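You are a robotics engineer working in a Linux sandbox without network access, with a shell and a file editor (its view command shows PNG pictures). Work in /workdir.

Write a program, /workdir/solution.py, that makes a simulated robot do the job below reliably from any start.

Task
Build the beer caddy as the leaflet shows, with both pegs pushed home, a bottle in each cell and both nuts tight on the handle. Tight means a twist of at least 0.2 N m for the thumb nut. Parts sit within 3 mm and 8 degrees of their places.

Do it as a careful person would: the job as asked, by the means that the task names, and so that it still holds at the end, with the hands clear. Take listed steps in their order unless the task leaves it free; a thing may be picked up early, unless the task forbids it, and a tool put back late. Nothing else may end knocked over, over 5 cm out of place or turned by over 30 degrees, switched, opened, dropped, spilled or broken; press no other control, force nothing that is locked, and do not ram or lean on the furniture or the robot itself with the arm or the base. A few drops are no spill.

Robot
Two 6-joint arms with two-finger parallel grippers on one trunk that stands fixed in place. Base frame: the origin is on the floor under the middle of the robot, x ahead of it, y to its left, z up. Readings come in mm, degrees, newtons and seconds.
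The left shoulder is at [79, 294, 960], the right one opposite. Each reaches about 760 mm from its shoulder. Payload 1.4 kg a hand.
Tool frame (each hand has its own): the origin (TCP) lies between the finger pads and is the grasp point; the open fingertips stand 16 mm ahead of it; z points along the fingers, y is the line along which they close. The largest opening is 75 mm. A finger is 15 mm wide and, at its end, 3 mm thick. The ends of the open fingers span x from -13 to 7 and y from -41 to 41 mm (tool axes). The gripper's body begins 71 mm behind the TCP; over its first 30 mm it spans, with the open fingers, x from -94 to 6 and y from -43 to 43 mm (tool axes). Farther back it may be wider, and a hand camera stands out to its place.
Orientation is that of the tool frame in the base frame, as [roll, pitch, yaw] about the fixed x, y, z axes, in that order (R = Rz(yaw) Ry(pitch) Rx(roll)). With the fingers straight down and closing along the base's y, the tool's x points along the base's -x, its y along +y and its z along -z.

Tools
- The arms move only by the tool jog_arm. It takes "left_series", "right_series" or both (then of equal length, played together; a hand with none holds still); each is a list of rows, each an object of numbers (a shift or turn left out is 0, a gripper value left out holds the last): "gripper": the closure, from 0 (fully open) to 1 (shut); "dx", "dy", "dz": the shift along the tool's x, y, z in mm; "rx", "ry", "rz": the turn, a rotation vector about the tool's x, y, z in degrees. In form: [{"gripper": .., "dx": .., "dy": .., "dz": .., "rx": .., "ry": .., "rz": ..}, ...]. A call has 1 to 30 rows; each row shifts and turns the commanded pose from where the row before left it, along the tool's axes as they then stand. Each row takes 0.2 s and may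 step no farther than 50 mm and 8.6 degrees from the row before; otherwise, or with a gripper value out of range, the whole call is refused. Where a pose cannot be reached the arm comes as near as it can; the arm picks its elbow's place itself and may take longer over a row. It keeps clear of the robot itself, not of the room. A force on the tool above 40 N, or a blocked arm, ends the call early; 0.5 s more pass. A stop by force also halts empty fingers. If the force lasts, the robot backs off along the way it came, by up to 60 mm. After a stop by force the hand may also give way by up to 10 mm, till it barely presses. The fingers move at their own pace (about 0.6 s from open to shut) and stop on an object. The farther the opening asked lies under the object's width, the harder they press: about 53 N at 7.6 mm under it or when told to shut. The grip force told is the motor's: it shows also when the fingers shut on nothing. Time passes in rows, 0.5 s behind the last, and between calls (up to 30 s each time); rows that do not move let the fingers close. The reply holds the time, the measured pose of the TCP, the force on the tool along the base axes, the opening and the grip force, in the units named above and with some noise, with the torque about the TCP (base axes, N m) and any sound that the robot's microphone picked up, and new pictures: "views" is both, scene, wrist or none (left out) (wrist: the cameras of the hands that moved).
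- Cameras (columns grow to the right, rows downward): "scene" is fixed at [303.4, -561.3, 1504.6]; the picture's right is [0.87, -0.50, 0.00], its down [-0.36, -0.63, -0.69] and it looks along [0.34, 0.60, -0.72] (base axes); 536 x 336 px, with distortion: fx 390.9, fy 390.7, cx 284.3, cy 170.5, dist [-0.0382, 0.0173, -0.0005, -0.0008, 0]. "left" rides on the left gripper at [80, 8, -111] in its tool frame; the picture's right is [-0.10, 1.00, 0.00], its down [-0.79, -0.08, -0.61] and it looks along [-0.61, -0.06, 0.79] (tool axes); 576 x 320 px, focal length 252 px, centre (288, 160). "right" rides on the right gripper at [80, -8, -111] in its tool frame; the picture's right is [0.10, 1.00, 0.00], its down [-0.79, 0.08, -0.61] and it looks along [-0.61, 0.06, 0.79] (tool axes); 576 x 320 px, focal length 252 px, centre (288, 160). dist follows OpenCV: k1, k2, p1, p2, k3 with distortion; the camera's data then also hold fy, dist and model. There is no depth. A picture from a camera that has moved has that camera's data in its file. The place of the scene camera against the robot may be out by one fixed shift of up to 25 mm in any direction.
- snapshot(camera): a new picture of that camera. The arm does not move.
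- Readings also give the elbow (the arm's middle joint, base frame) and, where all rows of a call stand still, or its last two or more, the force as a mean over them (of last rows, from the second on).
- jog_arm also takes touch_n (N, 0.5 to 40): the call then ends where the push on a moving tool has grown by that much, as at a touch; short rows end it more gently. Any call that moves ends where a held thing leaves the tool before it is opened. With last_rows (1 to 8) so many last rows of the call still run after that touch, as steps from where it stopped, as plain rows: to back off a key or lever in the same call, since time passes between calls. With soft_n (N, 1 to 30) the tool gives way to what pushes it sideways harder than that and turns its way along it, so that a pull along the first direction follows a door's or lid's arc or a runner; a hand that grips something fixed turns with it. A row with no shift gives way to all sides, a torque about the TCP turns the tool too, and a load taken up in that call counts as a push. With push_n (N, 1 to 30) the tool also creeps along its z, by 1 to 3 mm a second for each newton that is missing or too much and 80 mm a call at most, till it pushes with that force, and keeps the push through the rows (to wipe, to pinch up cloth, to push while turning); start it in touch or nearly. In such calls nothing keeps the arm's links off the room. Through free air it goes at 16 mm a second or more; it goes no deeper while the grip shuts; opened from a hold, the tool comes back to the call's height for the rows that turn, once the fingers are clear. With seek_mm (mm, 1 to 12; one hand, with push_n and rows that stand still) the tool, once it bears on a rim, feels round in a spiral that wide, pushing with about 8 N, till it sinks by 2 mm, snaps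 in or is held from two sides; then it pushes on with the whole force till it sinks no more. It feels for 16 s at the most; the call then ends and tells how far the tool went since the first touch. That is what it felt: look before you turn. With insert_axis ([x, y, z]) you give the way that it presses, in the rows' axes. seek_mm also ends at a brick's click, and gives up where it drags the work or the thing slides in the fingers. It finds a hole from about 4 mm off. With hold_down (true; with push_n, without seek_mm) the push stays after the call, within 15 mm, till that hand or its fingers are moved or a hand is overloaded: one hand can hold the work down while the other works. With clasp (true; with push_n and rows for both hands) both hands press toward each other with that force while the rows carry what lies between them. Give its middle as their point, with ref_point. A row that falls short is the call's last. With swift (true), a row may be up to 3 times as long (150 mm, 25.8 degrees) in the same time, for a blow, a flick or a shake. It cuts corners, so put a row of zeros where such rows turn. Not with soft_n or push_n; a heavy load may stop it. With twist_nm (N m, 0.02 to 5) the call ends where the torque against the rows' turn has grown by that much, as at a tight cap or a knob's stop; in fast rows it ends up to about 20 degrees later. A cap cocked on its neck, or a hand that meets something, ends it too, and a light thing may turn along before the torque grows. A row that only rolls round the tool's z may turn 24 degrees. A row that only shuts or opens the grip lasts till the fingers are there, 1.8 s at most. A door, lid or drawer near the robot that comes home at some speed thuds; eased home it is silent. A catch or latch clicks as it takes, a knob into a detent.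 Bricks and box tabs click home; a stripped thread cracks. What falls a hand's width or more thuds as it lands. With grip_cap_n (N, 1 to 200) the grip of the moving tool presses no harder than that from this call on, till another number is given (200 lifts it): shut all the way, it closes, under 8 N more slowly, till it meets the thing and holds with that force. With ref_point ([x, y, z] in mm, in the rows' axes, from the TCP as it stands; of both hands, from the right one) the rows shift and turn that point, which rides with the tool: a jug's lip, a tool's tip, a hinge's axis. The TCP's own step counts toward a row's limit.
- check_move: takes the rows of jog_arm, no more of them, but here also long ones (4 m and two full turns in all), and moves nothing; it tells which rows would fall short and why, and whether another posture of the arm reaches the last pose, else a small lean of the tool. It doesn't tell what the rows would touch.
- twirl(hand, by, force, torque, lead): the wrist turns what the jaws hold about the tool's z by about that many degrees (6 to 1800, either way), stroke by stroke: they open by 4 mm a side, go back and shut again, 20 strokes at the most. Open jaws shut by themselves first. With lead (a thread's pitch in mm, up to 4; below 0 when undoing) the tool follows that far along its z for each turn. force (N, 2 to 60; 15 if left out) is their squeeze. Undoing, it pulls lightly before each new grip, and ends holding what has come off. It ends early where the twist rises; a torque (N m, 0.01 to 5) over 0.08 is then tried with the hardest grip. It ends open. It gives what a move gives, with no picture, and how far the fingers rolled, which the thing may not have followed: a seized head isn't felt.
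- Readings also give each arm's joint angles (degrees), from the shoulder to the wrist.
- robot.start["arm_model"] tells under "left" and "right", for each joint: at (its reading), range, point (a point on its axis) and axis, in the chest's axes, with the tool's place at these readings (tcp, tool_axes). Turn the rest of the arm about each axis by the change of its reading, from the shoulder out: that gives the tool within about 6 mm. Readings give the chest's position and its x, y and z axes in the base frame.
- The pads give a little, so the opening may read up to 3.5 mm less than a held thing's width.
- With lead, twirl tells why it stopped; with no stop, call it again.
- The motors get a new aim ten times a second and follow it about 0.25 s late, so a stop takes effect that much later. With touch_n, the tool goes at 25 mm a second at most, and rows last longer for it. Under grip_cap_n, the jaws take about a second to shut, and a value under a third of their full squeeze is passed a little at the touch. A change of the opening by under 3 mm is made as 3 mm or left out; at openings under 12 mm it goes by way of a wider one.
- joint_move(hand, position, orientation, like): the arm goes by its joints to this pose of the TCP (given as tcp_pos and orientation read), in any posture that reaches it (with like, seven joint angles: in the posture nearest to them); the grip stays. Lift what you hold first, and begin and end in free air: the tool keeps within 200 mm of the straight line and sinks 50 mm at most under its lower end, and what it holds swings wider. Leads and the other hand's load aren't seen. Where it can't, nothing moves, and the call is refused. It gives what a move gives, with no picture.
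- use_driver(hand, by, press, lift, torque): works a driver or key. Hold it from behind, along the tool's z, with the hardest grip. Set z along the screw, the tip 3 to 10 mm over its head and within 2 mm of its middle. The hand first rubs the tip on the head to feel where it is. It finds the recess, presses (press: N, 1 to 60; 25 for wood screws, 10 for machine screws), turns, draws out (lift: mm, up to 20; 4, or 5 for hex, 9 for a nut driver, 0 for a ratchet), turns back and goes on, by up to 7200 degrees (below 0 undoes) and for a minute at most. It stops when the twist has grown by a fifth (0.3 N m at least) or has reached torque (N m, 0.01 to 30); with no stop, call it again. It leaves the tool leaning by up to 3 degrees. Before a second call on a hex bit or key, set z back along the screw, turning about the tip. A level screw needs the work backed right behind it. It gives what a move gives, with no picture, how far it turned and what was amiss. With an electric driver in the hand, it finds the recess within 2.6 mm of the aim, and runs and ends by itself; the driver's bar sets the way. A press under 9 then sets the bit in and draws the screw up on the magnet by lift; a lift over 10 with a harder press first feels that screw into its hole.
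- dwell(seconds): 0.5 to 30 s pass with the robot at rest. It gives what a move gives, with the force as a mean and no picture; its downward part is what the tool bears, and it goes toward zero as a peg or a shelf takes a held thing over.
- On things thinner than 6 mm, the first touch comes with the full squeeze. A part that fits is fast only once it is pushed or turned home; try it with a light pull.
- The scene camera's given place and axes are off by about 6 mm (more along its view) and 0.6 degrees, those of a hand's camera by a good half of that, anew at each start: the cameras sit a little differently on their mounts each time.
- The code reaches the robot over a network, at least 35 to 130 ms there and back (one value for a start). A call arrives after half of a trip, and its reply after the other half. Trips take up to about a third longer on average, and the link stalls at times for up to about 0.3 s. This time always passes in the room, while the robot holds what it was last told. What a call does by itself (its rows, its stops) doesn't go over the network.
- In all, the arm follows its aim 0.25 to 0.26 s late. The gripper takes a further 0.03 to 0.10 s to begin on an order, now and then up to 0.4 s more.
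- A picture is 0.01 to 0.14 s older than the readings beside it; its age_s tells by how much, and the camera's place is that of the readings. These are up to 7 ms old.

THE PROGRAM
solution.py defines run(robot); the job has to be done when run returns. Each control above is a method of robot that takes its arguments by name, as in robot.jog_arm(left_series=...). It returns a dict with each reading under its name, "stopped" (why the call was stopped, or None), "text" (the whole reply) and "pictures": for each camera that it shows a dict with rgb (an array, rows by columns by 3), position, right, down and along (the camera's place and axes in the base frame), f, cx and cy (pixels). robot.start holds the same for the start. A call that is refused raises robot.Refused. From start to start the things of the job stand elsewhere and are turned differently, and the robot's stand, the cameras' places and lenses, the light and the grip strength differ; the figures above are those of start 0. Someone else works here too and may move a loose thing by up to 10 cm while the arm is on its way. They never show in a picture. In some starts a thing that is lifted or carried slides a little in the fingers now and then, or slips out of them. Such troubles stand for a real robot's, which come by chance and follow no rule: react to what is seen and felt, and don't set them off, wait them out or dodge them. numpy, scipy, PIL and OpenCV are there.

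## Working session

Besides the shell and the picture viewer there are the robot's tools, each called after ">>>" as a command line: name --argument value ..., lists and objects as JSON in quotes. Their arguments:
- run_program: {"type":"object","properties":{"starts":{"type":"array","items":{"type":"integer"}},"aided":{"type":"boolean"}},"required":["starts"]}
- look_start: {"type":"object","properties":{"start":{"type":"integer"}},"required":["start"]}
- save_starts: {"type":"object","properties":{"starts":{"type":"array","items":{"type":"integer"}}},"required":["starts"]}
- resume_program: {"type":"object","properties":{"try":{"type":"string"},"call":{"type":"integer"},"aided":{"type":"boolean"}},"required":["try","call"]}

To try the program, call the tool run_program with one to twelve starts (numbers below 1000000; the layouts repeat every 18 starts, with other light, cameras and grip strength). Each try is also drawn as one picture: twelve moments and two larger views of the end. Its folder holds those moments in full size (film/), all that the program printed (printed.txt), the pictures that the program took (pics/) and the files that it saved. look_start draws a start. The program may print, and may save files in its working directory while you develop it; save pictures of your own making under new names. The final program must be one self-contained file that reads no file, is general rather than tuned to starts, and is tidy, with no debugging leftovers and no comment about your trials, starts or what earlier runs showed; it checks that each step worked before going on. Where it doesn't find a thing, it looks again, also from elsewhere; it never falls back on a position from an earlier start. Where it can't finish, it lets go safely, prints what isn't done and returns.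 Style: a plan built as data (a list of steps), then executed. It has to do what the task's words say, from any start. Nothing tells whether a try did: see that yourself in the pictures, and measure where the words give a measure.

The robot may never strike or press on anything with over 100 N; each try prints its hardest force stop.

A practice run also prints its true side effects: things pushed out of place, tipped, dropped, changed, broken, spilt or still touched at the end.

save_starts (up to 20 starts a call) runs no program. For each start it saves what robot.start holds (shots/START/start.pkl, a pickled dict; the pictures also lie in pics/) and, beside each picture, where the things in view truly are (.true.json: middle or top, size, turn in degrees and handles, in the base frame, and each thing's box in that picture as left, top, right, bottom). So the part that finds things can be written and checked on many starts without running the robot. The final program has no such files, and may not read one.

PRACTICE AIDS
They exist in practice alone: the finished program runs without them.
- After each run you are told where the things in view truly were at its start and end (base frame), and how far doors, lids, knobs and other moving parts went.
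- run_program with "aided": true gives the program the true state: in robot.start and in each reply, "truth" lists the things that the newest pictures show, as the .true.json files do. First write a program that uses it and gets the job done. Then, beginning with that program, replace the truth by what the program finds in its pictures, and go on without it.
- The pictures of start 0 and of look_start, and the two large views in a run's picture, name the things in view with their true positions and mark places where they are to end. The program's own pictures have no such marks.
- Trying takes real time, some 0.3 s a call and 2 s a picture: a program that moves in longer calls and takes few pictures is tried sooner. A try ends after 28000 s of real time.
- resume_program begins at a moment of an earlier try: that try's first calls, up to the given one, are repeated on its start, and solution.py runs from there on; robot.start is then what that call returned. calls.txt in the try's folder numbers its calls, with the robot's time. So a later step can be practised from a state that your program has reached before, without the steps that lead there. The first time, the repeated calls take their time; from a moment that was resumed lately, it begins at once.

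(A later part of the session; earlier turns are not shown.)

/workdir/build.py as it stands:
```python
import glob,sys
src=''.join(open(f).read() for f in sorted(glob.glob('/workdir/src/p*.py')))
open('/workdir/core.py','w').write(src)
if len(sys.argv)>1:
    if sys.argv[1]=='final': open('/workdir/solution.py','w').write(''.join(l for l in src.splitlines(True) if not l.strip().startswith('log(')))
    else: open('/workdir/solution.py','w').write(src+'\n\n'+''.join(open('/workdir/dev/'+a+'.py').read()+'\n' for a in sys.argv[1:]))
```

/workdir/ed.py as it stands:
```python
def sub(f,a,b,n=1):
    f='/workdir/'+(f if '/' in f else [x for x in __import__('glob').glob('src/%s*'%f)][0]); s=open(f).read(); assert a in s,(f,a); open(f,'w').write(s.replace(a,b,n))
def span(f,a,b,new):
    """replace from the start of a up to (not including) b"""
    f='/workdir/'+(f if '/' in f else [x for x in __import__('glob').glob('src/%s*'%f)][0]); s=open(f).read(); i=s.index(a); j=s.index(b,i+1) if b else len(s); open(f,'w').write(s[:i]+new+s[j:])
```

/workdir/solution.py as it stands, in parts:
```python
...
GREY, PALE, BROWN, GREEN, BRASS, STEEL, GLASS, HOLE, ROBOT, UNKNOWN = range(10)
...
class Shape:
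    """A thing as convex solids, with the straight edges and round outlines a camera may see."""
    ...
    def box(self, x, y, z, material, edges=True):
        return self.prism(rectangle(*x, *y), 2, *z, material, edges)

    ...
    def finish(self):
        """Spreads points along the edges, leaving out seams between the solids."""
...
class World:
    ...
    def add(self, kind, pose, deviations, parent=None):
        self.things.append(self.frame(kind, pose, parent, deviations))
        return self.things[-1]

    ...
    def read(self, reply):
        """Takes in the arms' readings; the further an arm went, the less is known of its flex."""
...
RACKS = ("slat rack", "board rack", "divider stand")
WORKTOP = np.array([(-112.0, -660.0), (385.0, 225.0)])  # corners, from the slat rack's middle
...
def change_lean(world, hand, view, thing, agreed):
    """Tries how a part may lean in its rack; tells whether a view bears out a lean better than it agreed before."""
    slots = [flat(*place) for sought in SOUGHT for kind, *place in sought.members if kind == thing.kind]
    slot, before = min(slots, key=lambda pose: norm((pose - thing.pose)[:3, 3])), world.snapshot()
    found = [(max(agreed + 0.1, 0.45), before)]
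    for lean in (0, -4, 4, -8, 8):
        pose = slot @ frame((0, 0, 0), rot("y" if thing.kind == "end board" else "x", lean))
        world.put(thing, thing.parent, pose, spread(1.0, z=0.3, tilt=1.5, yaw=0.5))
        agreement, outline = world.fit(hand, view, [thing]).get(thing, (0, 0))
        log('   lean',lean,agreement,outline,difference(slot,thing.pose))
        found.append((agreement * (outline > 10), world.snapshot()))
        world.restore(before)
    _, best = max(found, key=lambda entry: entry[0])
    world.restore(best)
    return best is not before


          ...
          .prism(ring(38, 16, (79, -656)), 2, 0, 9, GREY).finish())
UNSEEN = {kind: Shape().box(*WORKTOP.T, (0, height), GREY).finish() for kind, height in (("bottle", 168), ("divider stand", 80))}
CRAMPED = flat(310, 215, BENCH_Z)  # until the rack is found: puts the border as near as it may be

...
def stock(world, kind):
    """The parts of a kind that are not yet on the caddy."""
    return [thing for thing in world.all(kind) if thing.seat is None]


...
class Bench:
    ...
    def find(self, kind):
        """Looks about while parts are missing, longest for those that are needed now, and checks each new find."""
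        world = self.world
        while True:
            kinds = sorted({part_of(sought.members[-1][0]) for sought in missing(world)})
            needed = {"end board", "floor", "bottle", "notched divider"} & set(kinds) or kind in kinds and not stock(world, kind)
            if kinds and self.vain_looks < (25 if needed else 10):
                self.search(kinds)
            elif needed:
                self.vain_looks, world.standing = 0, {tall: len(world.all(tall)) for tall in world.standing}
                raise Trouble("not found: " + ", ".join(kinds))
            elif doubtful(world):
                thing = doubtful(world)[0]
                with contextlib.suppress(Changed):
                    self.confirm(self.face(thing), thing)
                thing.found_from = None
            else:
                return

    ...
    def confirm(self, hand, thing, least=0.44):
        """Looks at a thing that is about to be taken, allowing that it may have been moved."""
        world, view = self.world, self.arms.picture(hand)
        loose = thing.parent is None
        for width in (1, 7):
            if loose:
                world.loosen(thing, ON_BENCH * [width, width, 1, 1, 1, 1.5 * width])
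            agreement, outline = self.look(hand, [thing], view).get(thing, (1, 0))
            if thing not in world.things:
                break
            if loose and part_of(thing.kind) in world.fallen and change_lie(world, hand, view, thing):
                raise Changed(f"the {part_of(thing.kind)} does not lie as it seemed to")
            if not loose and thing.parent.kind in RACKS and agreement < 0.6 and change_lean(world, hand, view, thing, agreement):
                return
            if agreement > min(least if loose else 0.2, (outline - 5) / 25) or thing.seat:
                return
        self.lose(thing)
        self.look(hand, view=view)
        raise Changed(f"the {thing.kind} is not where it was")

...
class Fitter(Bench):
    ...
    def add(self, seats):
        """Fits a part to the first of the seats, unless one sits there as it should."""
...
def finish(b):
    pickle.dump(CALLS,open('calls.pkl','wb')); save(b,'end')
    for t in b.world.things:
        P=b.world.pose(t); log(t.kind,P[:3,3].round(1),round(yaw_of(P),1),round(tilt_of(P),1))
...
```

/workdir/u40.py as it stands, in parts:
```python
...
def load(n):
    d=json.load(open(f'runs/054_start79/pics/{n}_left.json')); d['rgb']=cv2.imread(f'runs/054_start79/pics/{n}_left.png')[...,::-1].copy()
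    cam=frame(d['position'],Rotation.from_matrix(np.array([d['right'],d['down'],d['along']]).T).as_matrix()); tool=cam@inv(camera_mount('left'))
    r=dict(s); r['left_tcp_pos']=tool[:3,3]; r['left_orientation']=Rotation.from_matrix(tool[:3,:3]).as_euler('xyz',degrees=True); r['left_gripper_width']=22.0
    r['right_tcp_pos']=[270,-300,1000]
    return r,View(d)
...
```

>>> run_program --starts '[72,79,73,74,77,78]'

```text
start 72: the program ran to its end; ended at 67 s after 33 calls; force stops 0; side effects: none; picture: runs/055_start72/film.png
truly, at the start (base frame, mm): caddy floor middle [545.0, 105.0, 752.0], turned -95.0 degrees; end board middle [595.0, 372.0, 862.0], turned -90.0 degrees; locking peg middle [488.0, -77.0, 749.0], turned -64.0 degrees; side slat middle [360.0, 320.0, 780.0], turned -90.0 degrees; end board middle [595.0, 308.0, 862.0], turned 90.0 degrees; locking peg middle [337.0, -39.0, 749.0], turned -96.0 degrees; side slat middle [412.0, 320.0, 780.0], turned -90.0 degrees; notched divider middle [415.0, -205.0, 780.0], turned 0.0 degrees; forked divider middle [464.0, 320.0, 776.0], turned -90.0 degrees; handle bar middle [408.0, 45.0, 748.0], turned -93.0 degrees; stubby bottle middle [608.0, -130.0, 824.0], turned -159.0 degrees; stubby bottle middle [684.0, 173.0, 824.0], turned 79.0 degrees; stubby bottle middle [772.0, -205.0, 824.0], turned -4.0 degrees; stubby bottle middle [610.0, -219.0, 824.0], turned -113.0 degrees; thumb nut middle [649.0, -59.0, 747.0], turned 141.0 degrees; thumb nut middle [367.0, -151.0, 747.0], turned -162.0 degrees
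truly, at the end (base frame, mm): caddy floor middle [545.0, 105.0, 752.0], turned -95.0 degrees; end board middle [595.0, 372.0, 862.0], turned -90.0 degrees; locking peg middle [488.0, -77.0, 749.0], turned -64.0 degrees; side slat middle [360.0, 320.0, 780.0], turned -90.0 degrees; end board middle [595.0, 308.0, 862.0], turned 90.0 degrees; locking peg middle [337.0, -39.0, 749.0], turned -96.0 degrees; side slat middle [412.0, 320.0, 780.0], turned -90.0 degrees; notched divider middle [415.0, -205.0, 780.0], turned 0.0 degrees; forked divider middle [464.0, 320.0, 776.0], turned -90.0 degrees; handle bar middle [408.0, 45.0, 748.0], turned -93.0 degrees; stubby bottle middle [608.0, -130.0, 824.0], turned -159.0 degrees; stubby bottle middle [684.0, 173.0, 824.0], turned 79.0 degrees; stubby bottle middle [772.0, -205.0, 824.0], turned -4.0 degrees; stubby bottle middle [610.0, -219.0, 824.0], turned -113.0 degrees; thumb nut middle [649.0, -59.0, 747.0], turned 141.0 degrees; thumb nut middle [367.0, -151.0, 747.0], turned -162.0 degrees
real 80 cpu 19

start 79: the program ran to its end; ended at 92 s after 29 calls; force stops 0; side effects: none; picture: runs/055_start79/film.png
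truly, at the start (base frame, mm): caddy floor middle [476.0, 120.0, 752.0], turned 83.0 degrees; end board middle [495.0, 422.0, 862.0], turned -90.0 degrees; locking peg middle [271.0, 57.0, 749.0], turned -103.0 degrees; side slat middle [260.0, 370.0, 780.0], turned -90.0 degrees; end board middle [495.0, 358.0, 862.0], turned 90.0 degrees; locking peg middle [268.0, -63.0, 749.0], turned -54.0 degrees; side slat middle [312.0, 370.0, 780.0], turned -90.0 degrees; notched divider middle [315.0, -155.0, 780.0], turned 0.0 degrees; forked divider middle [364.0, 370.0, 776.0], turned -90.0 degrees; handle bar middle [506.0, 282.0, 748.0], turned 18.0 degrees; stubby bottle middle [299.0, 180.0, 824.0], turned 9.0 degrees; stubby bottle middle [259.0, -205.0, 824.0], turned -94.0 degrees; stubby bottle middle [558.0, -161.0, 824.0], turned -78.0 degrees; stubby bottle middle [515.0, -43.0, 824.0], turned -9.0 degrees; thumb nut middle [351.0, 31.0, 747.0], turned -45.0 degrees; thumb nut middle [403.0, -19.0, 747.0], turned -4.0 degrees
truly, at the end (base frame, mm): caddy floor middle [476.0, 120.0, 752.0], turned 83.0 degrees; end board middle [495.0, 422.0, 862.0], turned -90.0 degrees; locking peg middle [271.0, 57.0, 749.0], turned -103.0 degrees; side slat middle [260.0, 370.0, 780.0], turned -90.0 degrees; end board middle [495.0, 358.0, 862.0], turned 90.0 degrees; locking peg middle [268.0, -63.0, 749.0], turned -54.0 degrees; side slat middle [312.0, 370.0, 780.0], turned -90.0 degrees; notched divider middle [315.0, -155.0, 780.0], turned 0.0 degrees; forked divider middle [364.0, 370.0, 776.0], turned -90.0 degrees; handle bar middle [506.0, 282.0, 748.0], turned 18.0 degrees; stubby bottle middle [299.0, 180.0, 824.0], turned 9.0 degrees; stubby bottle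 middle [259.0, -205.0, 824.0], turned -94.0 degrees; stubby bottle middle [558.0, -161.0, 824.0], turned -78.0 degrees; stubby bottle middle [515.0, -43.0, 824.0], turned -9.0 degrees; thumb nut middle [351.0, 31.0, 747.0], turned -45.0 degrees; thumb nut middle [403.0, -19.0, 747.0], turned -4.0 degrees
real 105 cpu 35

start 73: the program ran to its end; ended at 72 s after 29 calls; force stops 0; side effects: none; picture: runs/055_start73/film.png
truly, at the start (base frame, mm): caddy floor middle [647.0, 84.0, 752.0], turned -75.0 degrees; end board middle [645.0, 372.0, 862.0], turned -90.0 degrees; locking peg middle [511.0, -90.0, 749.0], turned -111.0 degrees; side slat middle [410.0, 320.0, 780.0], turned -90.0 degrees; end board middle [645.0, 308.0, 862.0], turned 90.0 degrees; locking peg middle [449.0, 14.0, 749.0], turned -89.0 degrees; side slat middle [462.0, 320.0, 780.0], turned -90.0 degrees; notched divider middle [465.0, -205.0, 780.0], turned 0.0 degrees; forked divider middle [514.0, 320.0, 776.0], turned -90.0 degrees; handle bar middle [501.0, 106.0, 748.0], turned -89.0 degrees; stubby bottle middle [689.0, -102.0, 824.0], turned -46.0 degrees; stubby bottle middle [594.0, -101.0, 824.0], turned 37.0 degrees; stubby bottle middle [405.0, -110.0, 824.0], turned 89.0 degrees; stubby bottle middle [600.0, -209.0, 824.0], turned -105.0 degrees; thumb nut middle [447.0, 204.0, 747.0], turned -86.0 degrees; thumb nut middle [371.0, 63.0, 747.0], turned -31.0 degrees
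truly, at the end (base frame, mm): caddy floor middle [647.0, 84.0, 752.0], turned -75.0 degrees; end board middle [645.0, 372.0, 862.0], turned -90.0 degrees; locking peg middle [511.0, -90.0, 749.0], turned -111.0 degrees; side slat middle [410.0, 320.0, 780.0], turned -90.0 degrees; end board middle [645.0, 308.0, 862.0], turned 90.0 degrees; locking peg middle [449.0, 14.0, 749.0], turned -89.0 degrees; side slat middle [462.0, 320.0, 780.0], turned -90.0 degrees; notched divider middle [465.0, -205.0, 780.0], turned 0.0 degrees; forked divider middle [514.0, 320.0, 776.0], turned -90.0 degrees; handle bar middle [501.0, 106.0, 748.0], turned -89.0 degrees; stubby bottle middle [689.0, -102.0, 824.0], turned -46.0 degrees; stubby bottle middle [594.0, -101.0, 824.0], turned 37.0 degrees; stubby bottle middle [405.0, -110.0, 824.0], turned 89.0 degrees; stubby bottle middle [600.0, -209.0, 824.0], turned -105.0 degrees; thumb nut middle [447.0, 204.0, 747.0], turned -86.0 degrees; thumb nut middle [371.0, 63.0, 747.0], turned -31.0 degrees
real 72 cpu 19

start 74: the program ran to its end; ended at 65 s after 28 calls; force stops 0; side effects: none; picture: runs/055_start74/film.png
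truly, at the start (base frame, mm): caddy floor middle [535.0, 9.0, 752.0], turned -177.0 degrees; end board middle [595.0, 272.0, 862.0], turned -90.0 degrees; locking peg middle [474.0, -229.0, 749.0], turned -107.0 degrees; side slat middle [360.0, 220.0, 780.0], turned -90.0 degrees; end board middle [595.0, 208.0, 862.0], turned 90.0 degrees; locking peg middle [403.0, -201.0, 749.0], turned -63.0 degrees; side slat middle [412.0, 220.0, 780.0], turned -90.0 degrees; notched divider middle [415.0, -305.0, 780.0], turned 0.0 degrees; forked divider middle [464.0, 220.0, 776.0], turned -90.0 degrees; handle bar middle [402.0, -116.0, 748.0], turned 179.0 degrees; stubby bottle middle [649.0, -204.0, 824.0], turned -34.0 degrees; stubby bottle middle [634.0, -344.0, 824.0], turned -158.0 degrees; stubby bottle middle [549.0, -174.0, 824.0], turned -92.0 degrees; stubby bottle middle [549.0, -336.0, 824.0], turned 92.0 degrees; thumb nut middle [539.0, -239.0, 747.0], turned 119.0 degrees; thumb nut middle [368.0, 23.0, 747.0], turned -7.0 degrees
truly, at the end (base frame, mm): caddy floor middle [535.0, 9.0, 752.0], turned -177.0 degrees; end board middle [595.0, 272.0, 862.0], turned -90.0 degrees; locking peg middle [474.0, -229.0, 749.0], turned -107.0 degrees; side slat middle [360.0, 220.0, 780.0], turned -90.0 degrees; end board middle [595.0, 208.0, 862.0], turned 90.0 degrees; locking peg middle [403.0, -201.0, 749.0], turned -63.0 degrees; side slat middle [412.0, 220.0, 780.0], turned -90.0 degrees; notched divider middle [415.0, -305.0, 780.0], turned 0.0 degrees; forked divider middle [464.0, 220.0, 776.0], turned -90.0 degrees; handle bar middle [402.0, -116.0, 748.0], turned 179.0 degrees; stubby bottle middle [649.0, -204.0, 824.0], turned -34.0 degrees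; stubby bottle middle [634.0, -344.0, 824.0], turned -158.0 degrees; stubby bottle middle [549.0, -174.0, 824.0], turned -92.0 degrees; stubby bottle middle [549.0, -336.0, 824.0], turned 92.0 degrees; thumb nut middle [539.0, -239.0, 747.0], turned 119.0 degrees; thumb nut middle [368.0, 23.0, 747.0], turned -7.0 degrees
real 74 cpu 18

start 77: the program ran to its end; ended at 81 s after 33 calls; force stops 0; side effects: none; picture: runs/055_start77/film.png
truly, at the start (base frame, mm): caddy floor middle [493.0, 26.0, 752.0], turned 6.0 degrees; end board middle [495.0, 322.0, 862.0], turned -90.0 degrees; locking peg middle [361.0, -168.0, 749.0], turned -93.0 degrees; side slat middle [260.0, 270.0, 780.0], turned -90.0 degrees; end board middle [495.0, 258.0, 862.0], turned 90.0 degrees; locking peg middle [302.0, -178.0, 749.0], turned -65.0 degrees; side slat middle [312.0, 270.0, 780.0], turned -90.0 degrees; notched divider middle [315.0, -255.0, 780.0], turned 0.0 degrees; forked divider middle [364.0, 270.0, 776.0], turned -90.0 degrees; handle bar middle [326.0, 17.0, 748.0], turned -70.0 degrees; stubby bottle middle [552.0, -110.0, 824.0], turned 85.0 degrees; stubby bottle middle [550.0, -218.0, 824.0], turned -106.0 degrees; stubby bottle middle [448.0, -114.0, 824.0], turned 88.0 degrees; stubby bottle middle [438.0, -200.0, 824.0], turned 61.0 degrees; thumb nut middle [462.0, 192.0, 747.0], turned 103.0 degrees; thumb nut middle [239.0, 45.0, 747.0], turned -110.0 degrees
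truly, at the end (base frame, mm): caddy floor middle [493.0, 26.0, 752.0], turned 6.0 degrees; end board middle [495.0, 322.0, 862.0], turned -90.0 degrees; locking peg middle [361.0, -168.0, 749.0], turned -93.0 degrees; side slat middle [260.0, 270.0, 780.0], turned -90.0 degrees; end board middle [495.0, 258.0, 862.0], turned 90.0 degrees; locking peg middle [302.0, -178.0, 749.0], turned -65.0 degrees; side slat middle [312.0, 270.0, 780.0], turned -90.0 degrees; notched divider middle [315.0, -255.0, 780.0], turned 0.0 degrees; forked divider middle [364.0, 270.0, 776.0], turned -90.0 degrees; handle bar middle [326.0, 17.0, 748.0], turned -70.0 degrees; stubby bottle middle [552.0, -110.0, 824.0], turned 85.0 degrees; stubby bottle middle [550.0, -218.0, 824.0], turned -106.0 degrees; stubby bottle middle [448.0, -114.0, 824.0], turned 88.0 degrees; stubby bottle middle [438.0, -200.0, 824.0], turned 61.0 degrees; thumb nut middle [462.0, 192.0, 747.0], turned 103.0 degrees; thumb nut middle [239.0, 45.0, 747.0], turned -110.0 degrees
real 90 cpu 20

start 78: the program ran to its end; ended at 54 s after 24 calls; force stops 0; side effects: none; picture: runs/055_start78/film.png
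truly, at the start (base frame, mm): caddy floor middle [599.0, -48.0, 752.0], turned -91.0 degrees; end board middle [645.0, 272.0, 862.0], turned -90.0 degrees; locking peg middle [546.0, -201.0, 749.0], turned -105.0 degrees; side slat middle [410.0, 220.0, 780.0], turned -90.0 degrees; end board middle [645.0, 208.0, 862.0], turned 90.0 degrees; locking peg middle [485.0, -221.0, 749.0], turned -67.0 degrees; side slat middle [462.0, 220.0, 780.0], turned -90.0 degrees; notched divider middle [465.0, -305.0, 780.0], turned 0.0 degrees; forked divider middle [514.0, 220.0, 776.0], turned -90.0 degrees; handle bar middle [471.0, 22.0, 748.0], turned 102.0 degrees; stubby bottle middle [710.0, -188.0, 824.0], turned 90.0 degrees; stubby bottle middle [736.0, -71.0, 824.0], turned 11.0 degrees; stubby bottle middle [627.0, -282.0, 824.0], turned 27.0 degrees; stubby bottle middle [405.0, -195.0, 824.0], turned 124.0 degrees; thumb nut middle [484.0, -396.0, 747.0], turned 67.0 degrees; thumb nut middle [446.0, -105.0, 747.0], turned 68.0 degrees
truly, at the end (base frame, mm): caddy floor middle [599.0, -48.0, 752.0], turned -91.0 degrees; end board middle [645.0, 272.0, 862.0], turned -90.0 degrees; locking peg middle [546.0, -201.0, 749.0], turned -105.0 degrees; side slat middle [410.0, 220.0, 780.0], turned -90.0 degrees; end board middle [645.0, 208.0, 862.0], turned 90.0 degrees; locking peg middle [485.0, -221.0, 749.0], turned -67.0 degrees; side slat middle [462.0, 220.0, 780.0], turned -90.0 degrees; notched divider middle [465.0, -305.0, 780.0], turned 0.0 degrees; forked divider middle [514.0, 220.0, 776.0], turned -90.0 degrees; handle bar middle [471.0, 22.0, 748.0], turned 102.0 degrees; stubby bottle middle [710.0, -188.0, 824.0], turned 90.0 degrees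; stubby bottle middle [736.0, -71.0, 824.0], turned 11.0 degrees; stubby bottle middle [627.0, -282.0, 824.0], turned 27.0 degrees; stubby bottle middle [405.0, -195.0, 824.0], turned 124.0 degrees; thumb nut middle [484.0, -396.0, 747.0], turned 67.0 degrees; thumb nut middle [446.0, -105.0, 747.0], turned 68.0 degrees
real 58 cpu 16
```

```bash
cd /workdir; for r in runs/055_start*; do echo "## $r"; grep -E "TROUBLE|state|CRASH" $r/log.txt | cut -c1-150; python - $r <<'EOF'
import sys,glob,json
print([ (f.split('_')[-1][0],round(json.load(open(f))['position'][1]),round(json.load(open(f))['position'][2])) for f in sorted(glob.glob(sys.argv[1]+'/pics/*t.json'))])
EOF
tail -5 $r/log.txt | cut -c1-260; done
```

```text
## runs/055_start72
== state 25 t=58.6 step 0 True
== state 33 t=66.5 end
[('l', 223, 1077), ('r', -60, 1073), ('l', 319, 1025), ('l', 390, 1072), ('r', -265, 954), ('l', 323, 1028), ('l', 138, 998), ('l', 446, 1008), ('r', -142, 931), ('r', -39, 915), ('r', 0, 1020), ('l', 284, 1012), ('r', -221, 1014), ('l', 405, 979), ('l', 405, 978), ('r', -221, 1013), ('l', 383, 1133), ('l', 383, 1133), ('r', -222, 1013), ('r', -369, 1133)]
nut [ 376.2 -161.3  740. ] 3.9 0.0
bottle [701.1 156.  740. ] 0.8 0.0
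nut [661.2 -75.8 740. ] 0.6 0.0
divider stand [ 423.6 -216.6  740. ] -1.3 0.0
notched divider [ 423.1 -216.4  744.1] -1.3 0.1
## runs/055_start73
== state 21 t=63.1 step 0 True
== state 29 t=72.2 end
[('l', 270, 1102), ('r', -415, 1073), ('l', 247, 1035), ('l', 367, 1095), ('l', 155, 1065), ('l', 147, 1072), ('l', 185, 1069), ('r', -305, 1083), ('r', -216, 1075), ('l', 224, 1002), ('r', 42, 885), ('r', -254, 1048), ('l', 225, 1001), ('r', -254, 1048), ('l', 374, 1129), ('l', 374, 1129), ('r', -254, 1048), ('r', -362, 1130)]
bottle [ 399.  -121.3  740. ] -0.5 0.1
handle [500.8  92.6 740. ] 89.7 0.0
peg [ 506.6 -103.9  749. ] -110.9 0.0
divider stand [ 457.7 -217.2  740. ] -1.5 0.0
notched divider [ 457.4 -217.3  744. ] -1.4 0.2
## runs/055_start74
== state 20 t=57.1 step 0 True
== state 28 t=64.5 end
[('l', 211, 1074), ('r', -458, 1075), ('l', 260, 1028), ('l', 324, 1064), ('r', -442, 954), ('r', -178, 1135), ('r', -186, 1122), ('r', -182, 1073), ('l', 110, 1014), ('r', -120, 919), ('l', 339, 1067), ('r', -426, 1005), ('l', 339, 1067), ('r', -426, 1005), ('l', 375, 1127), ('l', 375, 1127), ('r', -427, 1005), ('r', -373, 1129)]
nut [358.3  23.5 740. ] 0.5 0.0
divider stand [ 407.5 -305.2  740.1] 0.4 0.0
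notched divider [ 407.2 -305.6  744.2] 0.5 0.3
bottle [ 541.9 -335.6  740. ] -0.1 0.0
bottle [ 630.  -341.7  740. ] 0.3 0.0
## runs/055_start77
== state 24 t=70.5 step 0 True
== state 33 t=81.0 end
[('l', 243, 1074), ('r', -91, 1074), ('r', -408, 1127), ('l', 356, 1055), ('l', 161, 1086), ('r', -265, 1085), ('l', 325, 1046), ('r', -363, 980), ('l', 114, 982), ('l', 308, 1039), ('r', -83, 1041), ('l', 178, 1084), ('r', -65, 926), ('l', 188, 1111), ('r', -65, 926), ('l', 381, 1130), ('l', 381, 1130), ('r', -64, 926), ('r', -374, 1130)]
peg [ 360.6 -175.8  749. ] -92.7 0.0
peg [ 299.9 -184.2  749. ] 114.2 0.0
bottle [ 435.5 -208.8  740. ] 0.2 0.0
bottle [ 547.9 -229.5  740. ] 0.4 0.0
nut [242.6  40.9 740. ] 0.3 0.0
## runs/055_start78
== state 16 t=42.6 step 0 True
== state 24 t=53.7 end
[('l', 150, 1106), ('r', -470, 1126), ('l', 294, 1039), ('r', -550, 989), ('l', 351, 1087), ('r', -410, 947), ('r', -214, 990), ('l', 68, 993), ('r', -241, 1021), ('l', 21, 999), ('l', 21, 999), ('r', -240, 1021), ('l', 371, 1132), ('l', 371, 1132), ('r', -240, 1020), ('r', -376, 1129)]
bottle [733.1 -66.9 739.9] 0.3 0.0
nut [ 482.8 -395.   740. ] -0.1 0.0
bottle [ 708.3 -185.2  740. ] 0.2 0.0
divider stand [ 463.5 -303.4  740. ] 0.4 0.0
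notched divider [ 463.3 -303.7  744. ] 0.4 0.1
## runs/055_start79
== state 21 t=80.8 step 0 True
== state 29 t=91.8 end
[('l', 338, 1123), ('r', -10, 1098), ('r', -230, 1173), ('l', 347, 1161), ('r', -372, 1154), ('l', 311, 1160), ('l', 82, 1163), ('l', 24, 1140), ('l', 365, 1094), ('r', -108, 1076), ('l', 258, 1072), ('l', 258, 1072), ('r', -108, 1076), ('l', 371, 1129), ('l', 371, 1129), ('r', -108, 1076), ('r', -367, 1131)]
slat [312.5 368.3 744. ] -90.6 0.1
forked divider [364.8 367.6 744.1] -90.6 0.2
board rack [496.  384.5 740.1] -0.6 0.0
end board [495.7 354.2 744.1] 89.6 0.1
end board [496.4 418.6 744.1] -90.6 0.1
```

```bash
cd /workdir && cat > e92.py <<'EOF'
from ed import *
sub('p5','for lean in (0, -4, 4, -8, 8):','for lean in (0, -5, 5, -10, 10):')
sub('p6','''UNSEEN = {kind: Shape().box(*WORKTOP.T, (0, height), GREY).finish() for kind, height in (("bottle", 168), ("divider stand", 80))}
''','''UNSEEN = {"bottle": Shape().box(*WORKTOP.T, (0, 168), GREY).finish(),
          "divider stand": Shape().box(*WORKTOP.T, (0, 80), GREY).finish()}
''')
sub('p9','''            needed = {"end board", "floor", "bottle", "notched divider"} & set(kinds) or kind in kinds and not stock(world, kind)
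''','''            needed = ({"end board", "floor", "bottle", "notched divider"} & set(kinds)
                      or kind in kinds and not stock(world, kind))
''')
sub('p9','''        loose = thing.parent is None
        for width in (1, 7):''','''        loose = thing.parent is None
        racked = not loose and thing.parent.kind in RACKS
        for width in (1, 7):''')
sub('p9','''if not loose and thing.parent.kind in RACKS and agreement < 0.6 and''','''if racked and agreement < 0.6 and''')
EOF
python e92.py && python build.py final && python -m py_compile solution.py && python -c "import solution; print(len(solution.PLAN))" && grep -n "^ *log(" solution.py; awk 'length>128{print FILENAME": "FNR": "length}' solution.py; sed -n '/def confirm/,/def grasp/p' solution.py; cp solution.py final_056.py; python - <<'EOF'
import ast,builtins
src=open('/workdir/solution.py').read(); t=ast.parse(src)
defined=set(dir(builtins))
for n in ast.walk(t):
    if isinstance(n,(ast.FunctionDef,ast.ClassDef)): defined.add(n.name)
    elif isinstance(n,ast.Name) and isinstance(n.ctx,ast.Store): defined.add(n.id)
    elif isinstance(n,ast.arg): defined.add(n.arg)
    elif isinstance(n,ast.alias): defined.add((n.asname or n.name).split('.')[0])
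    elif isinstance(n,ast.ExceptHandler) and n.name: defined.add(n.name)
print({n.id for n in ast.walk(t) if isinstance(n,ast.Name) and n.id not in defined})
EOF
```

```text
25
    def confirm(self, hand, thing, least=0.44):
        """Looks at a thing that is about to be taken, allowing that it may have been moved."""
        world, view = self.world, self.arms.picture(hand)
        loose = thing.parent is None
        racked = not loose and thing.parent.kind in RACKS
        for width in (1, 7):
            if loose:
                world.loosen(thing, ON_BENCH * [width, width, 1, 1, 1, 1.5 * width])
            agreement, outline = self.look(hand, [thing], view).get(thing, (1, 0))
            if thing not in world.things:
                break
            if loose and part_of(thing.kind) in world.fallen and change_lie(world, hand, view, thing):
                raise Changed(f"the {part_of(thing.kind)} does not lie as it seemed to")
            if racked and agreement < 0.6 and change_lean(world, hand, view, thing, agreement):
                return
            if agreement > min(least if loose else 0.2, (outline - 5) / 25) or thing.seat:
                return
        self.lose(thing)
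        self.look(hand, view=view)
        raise Changed(f"the {thing.kind} is not where it was")

    def grasp(self, move):
set()
```

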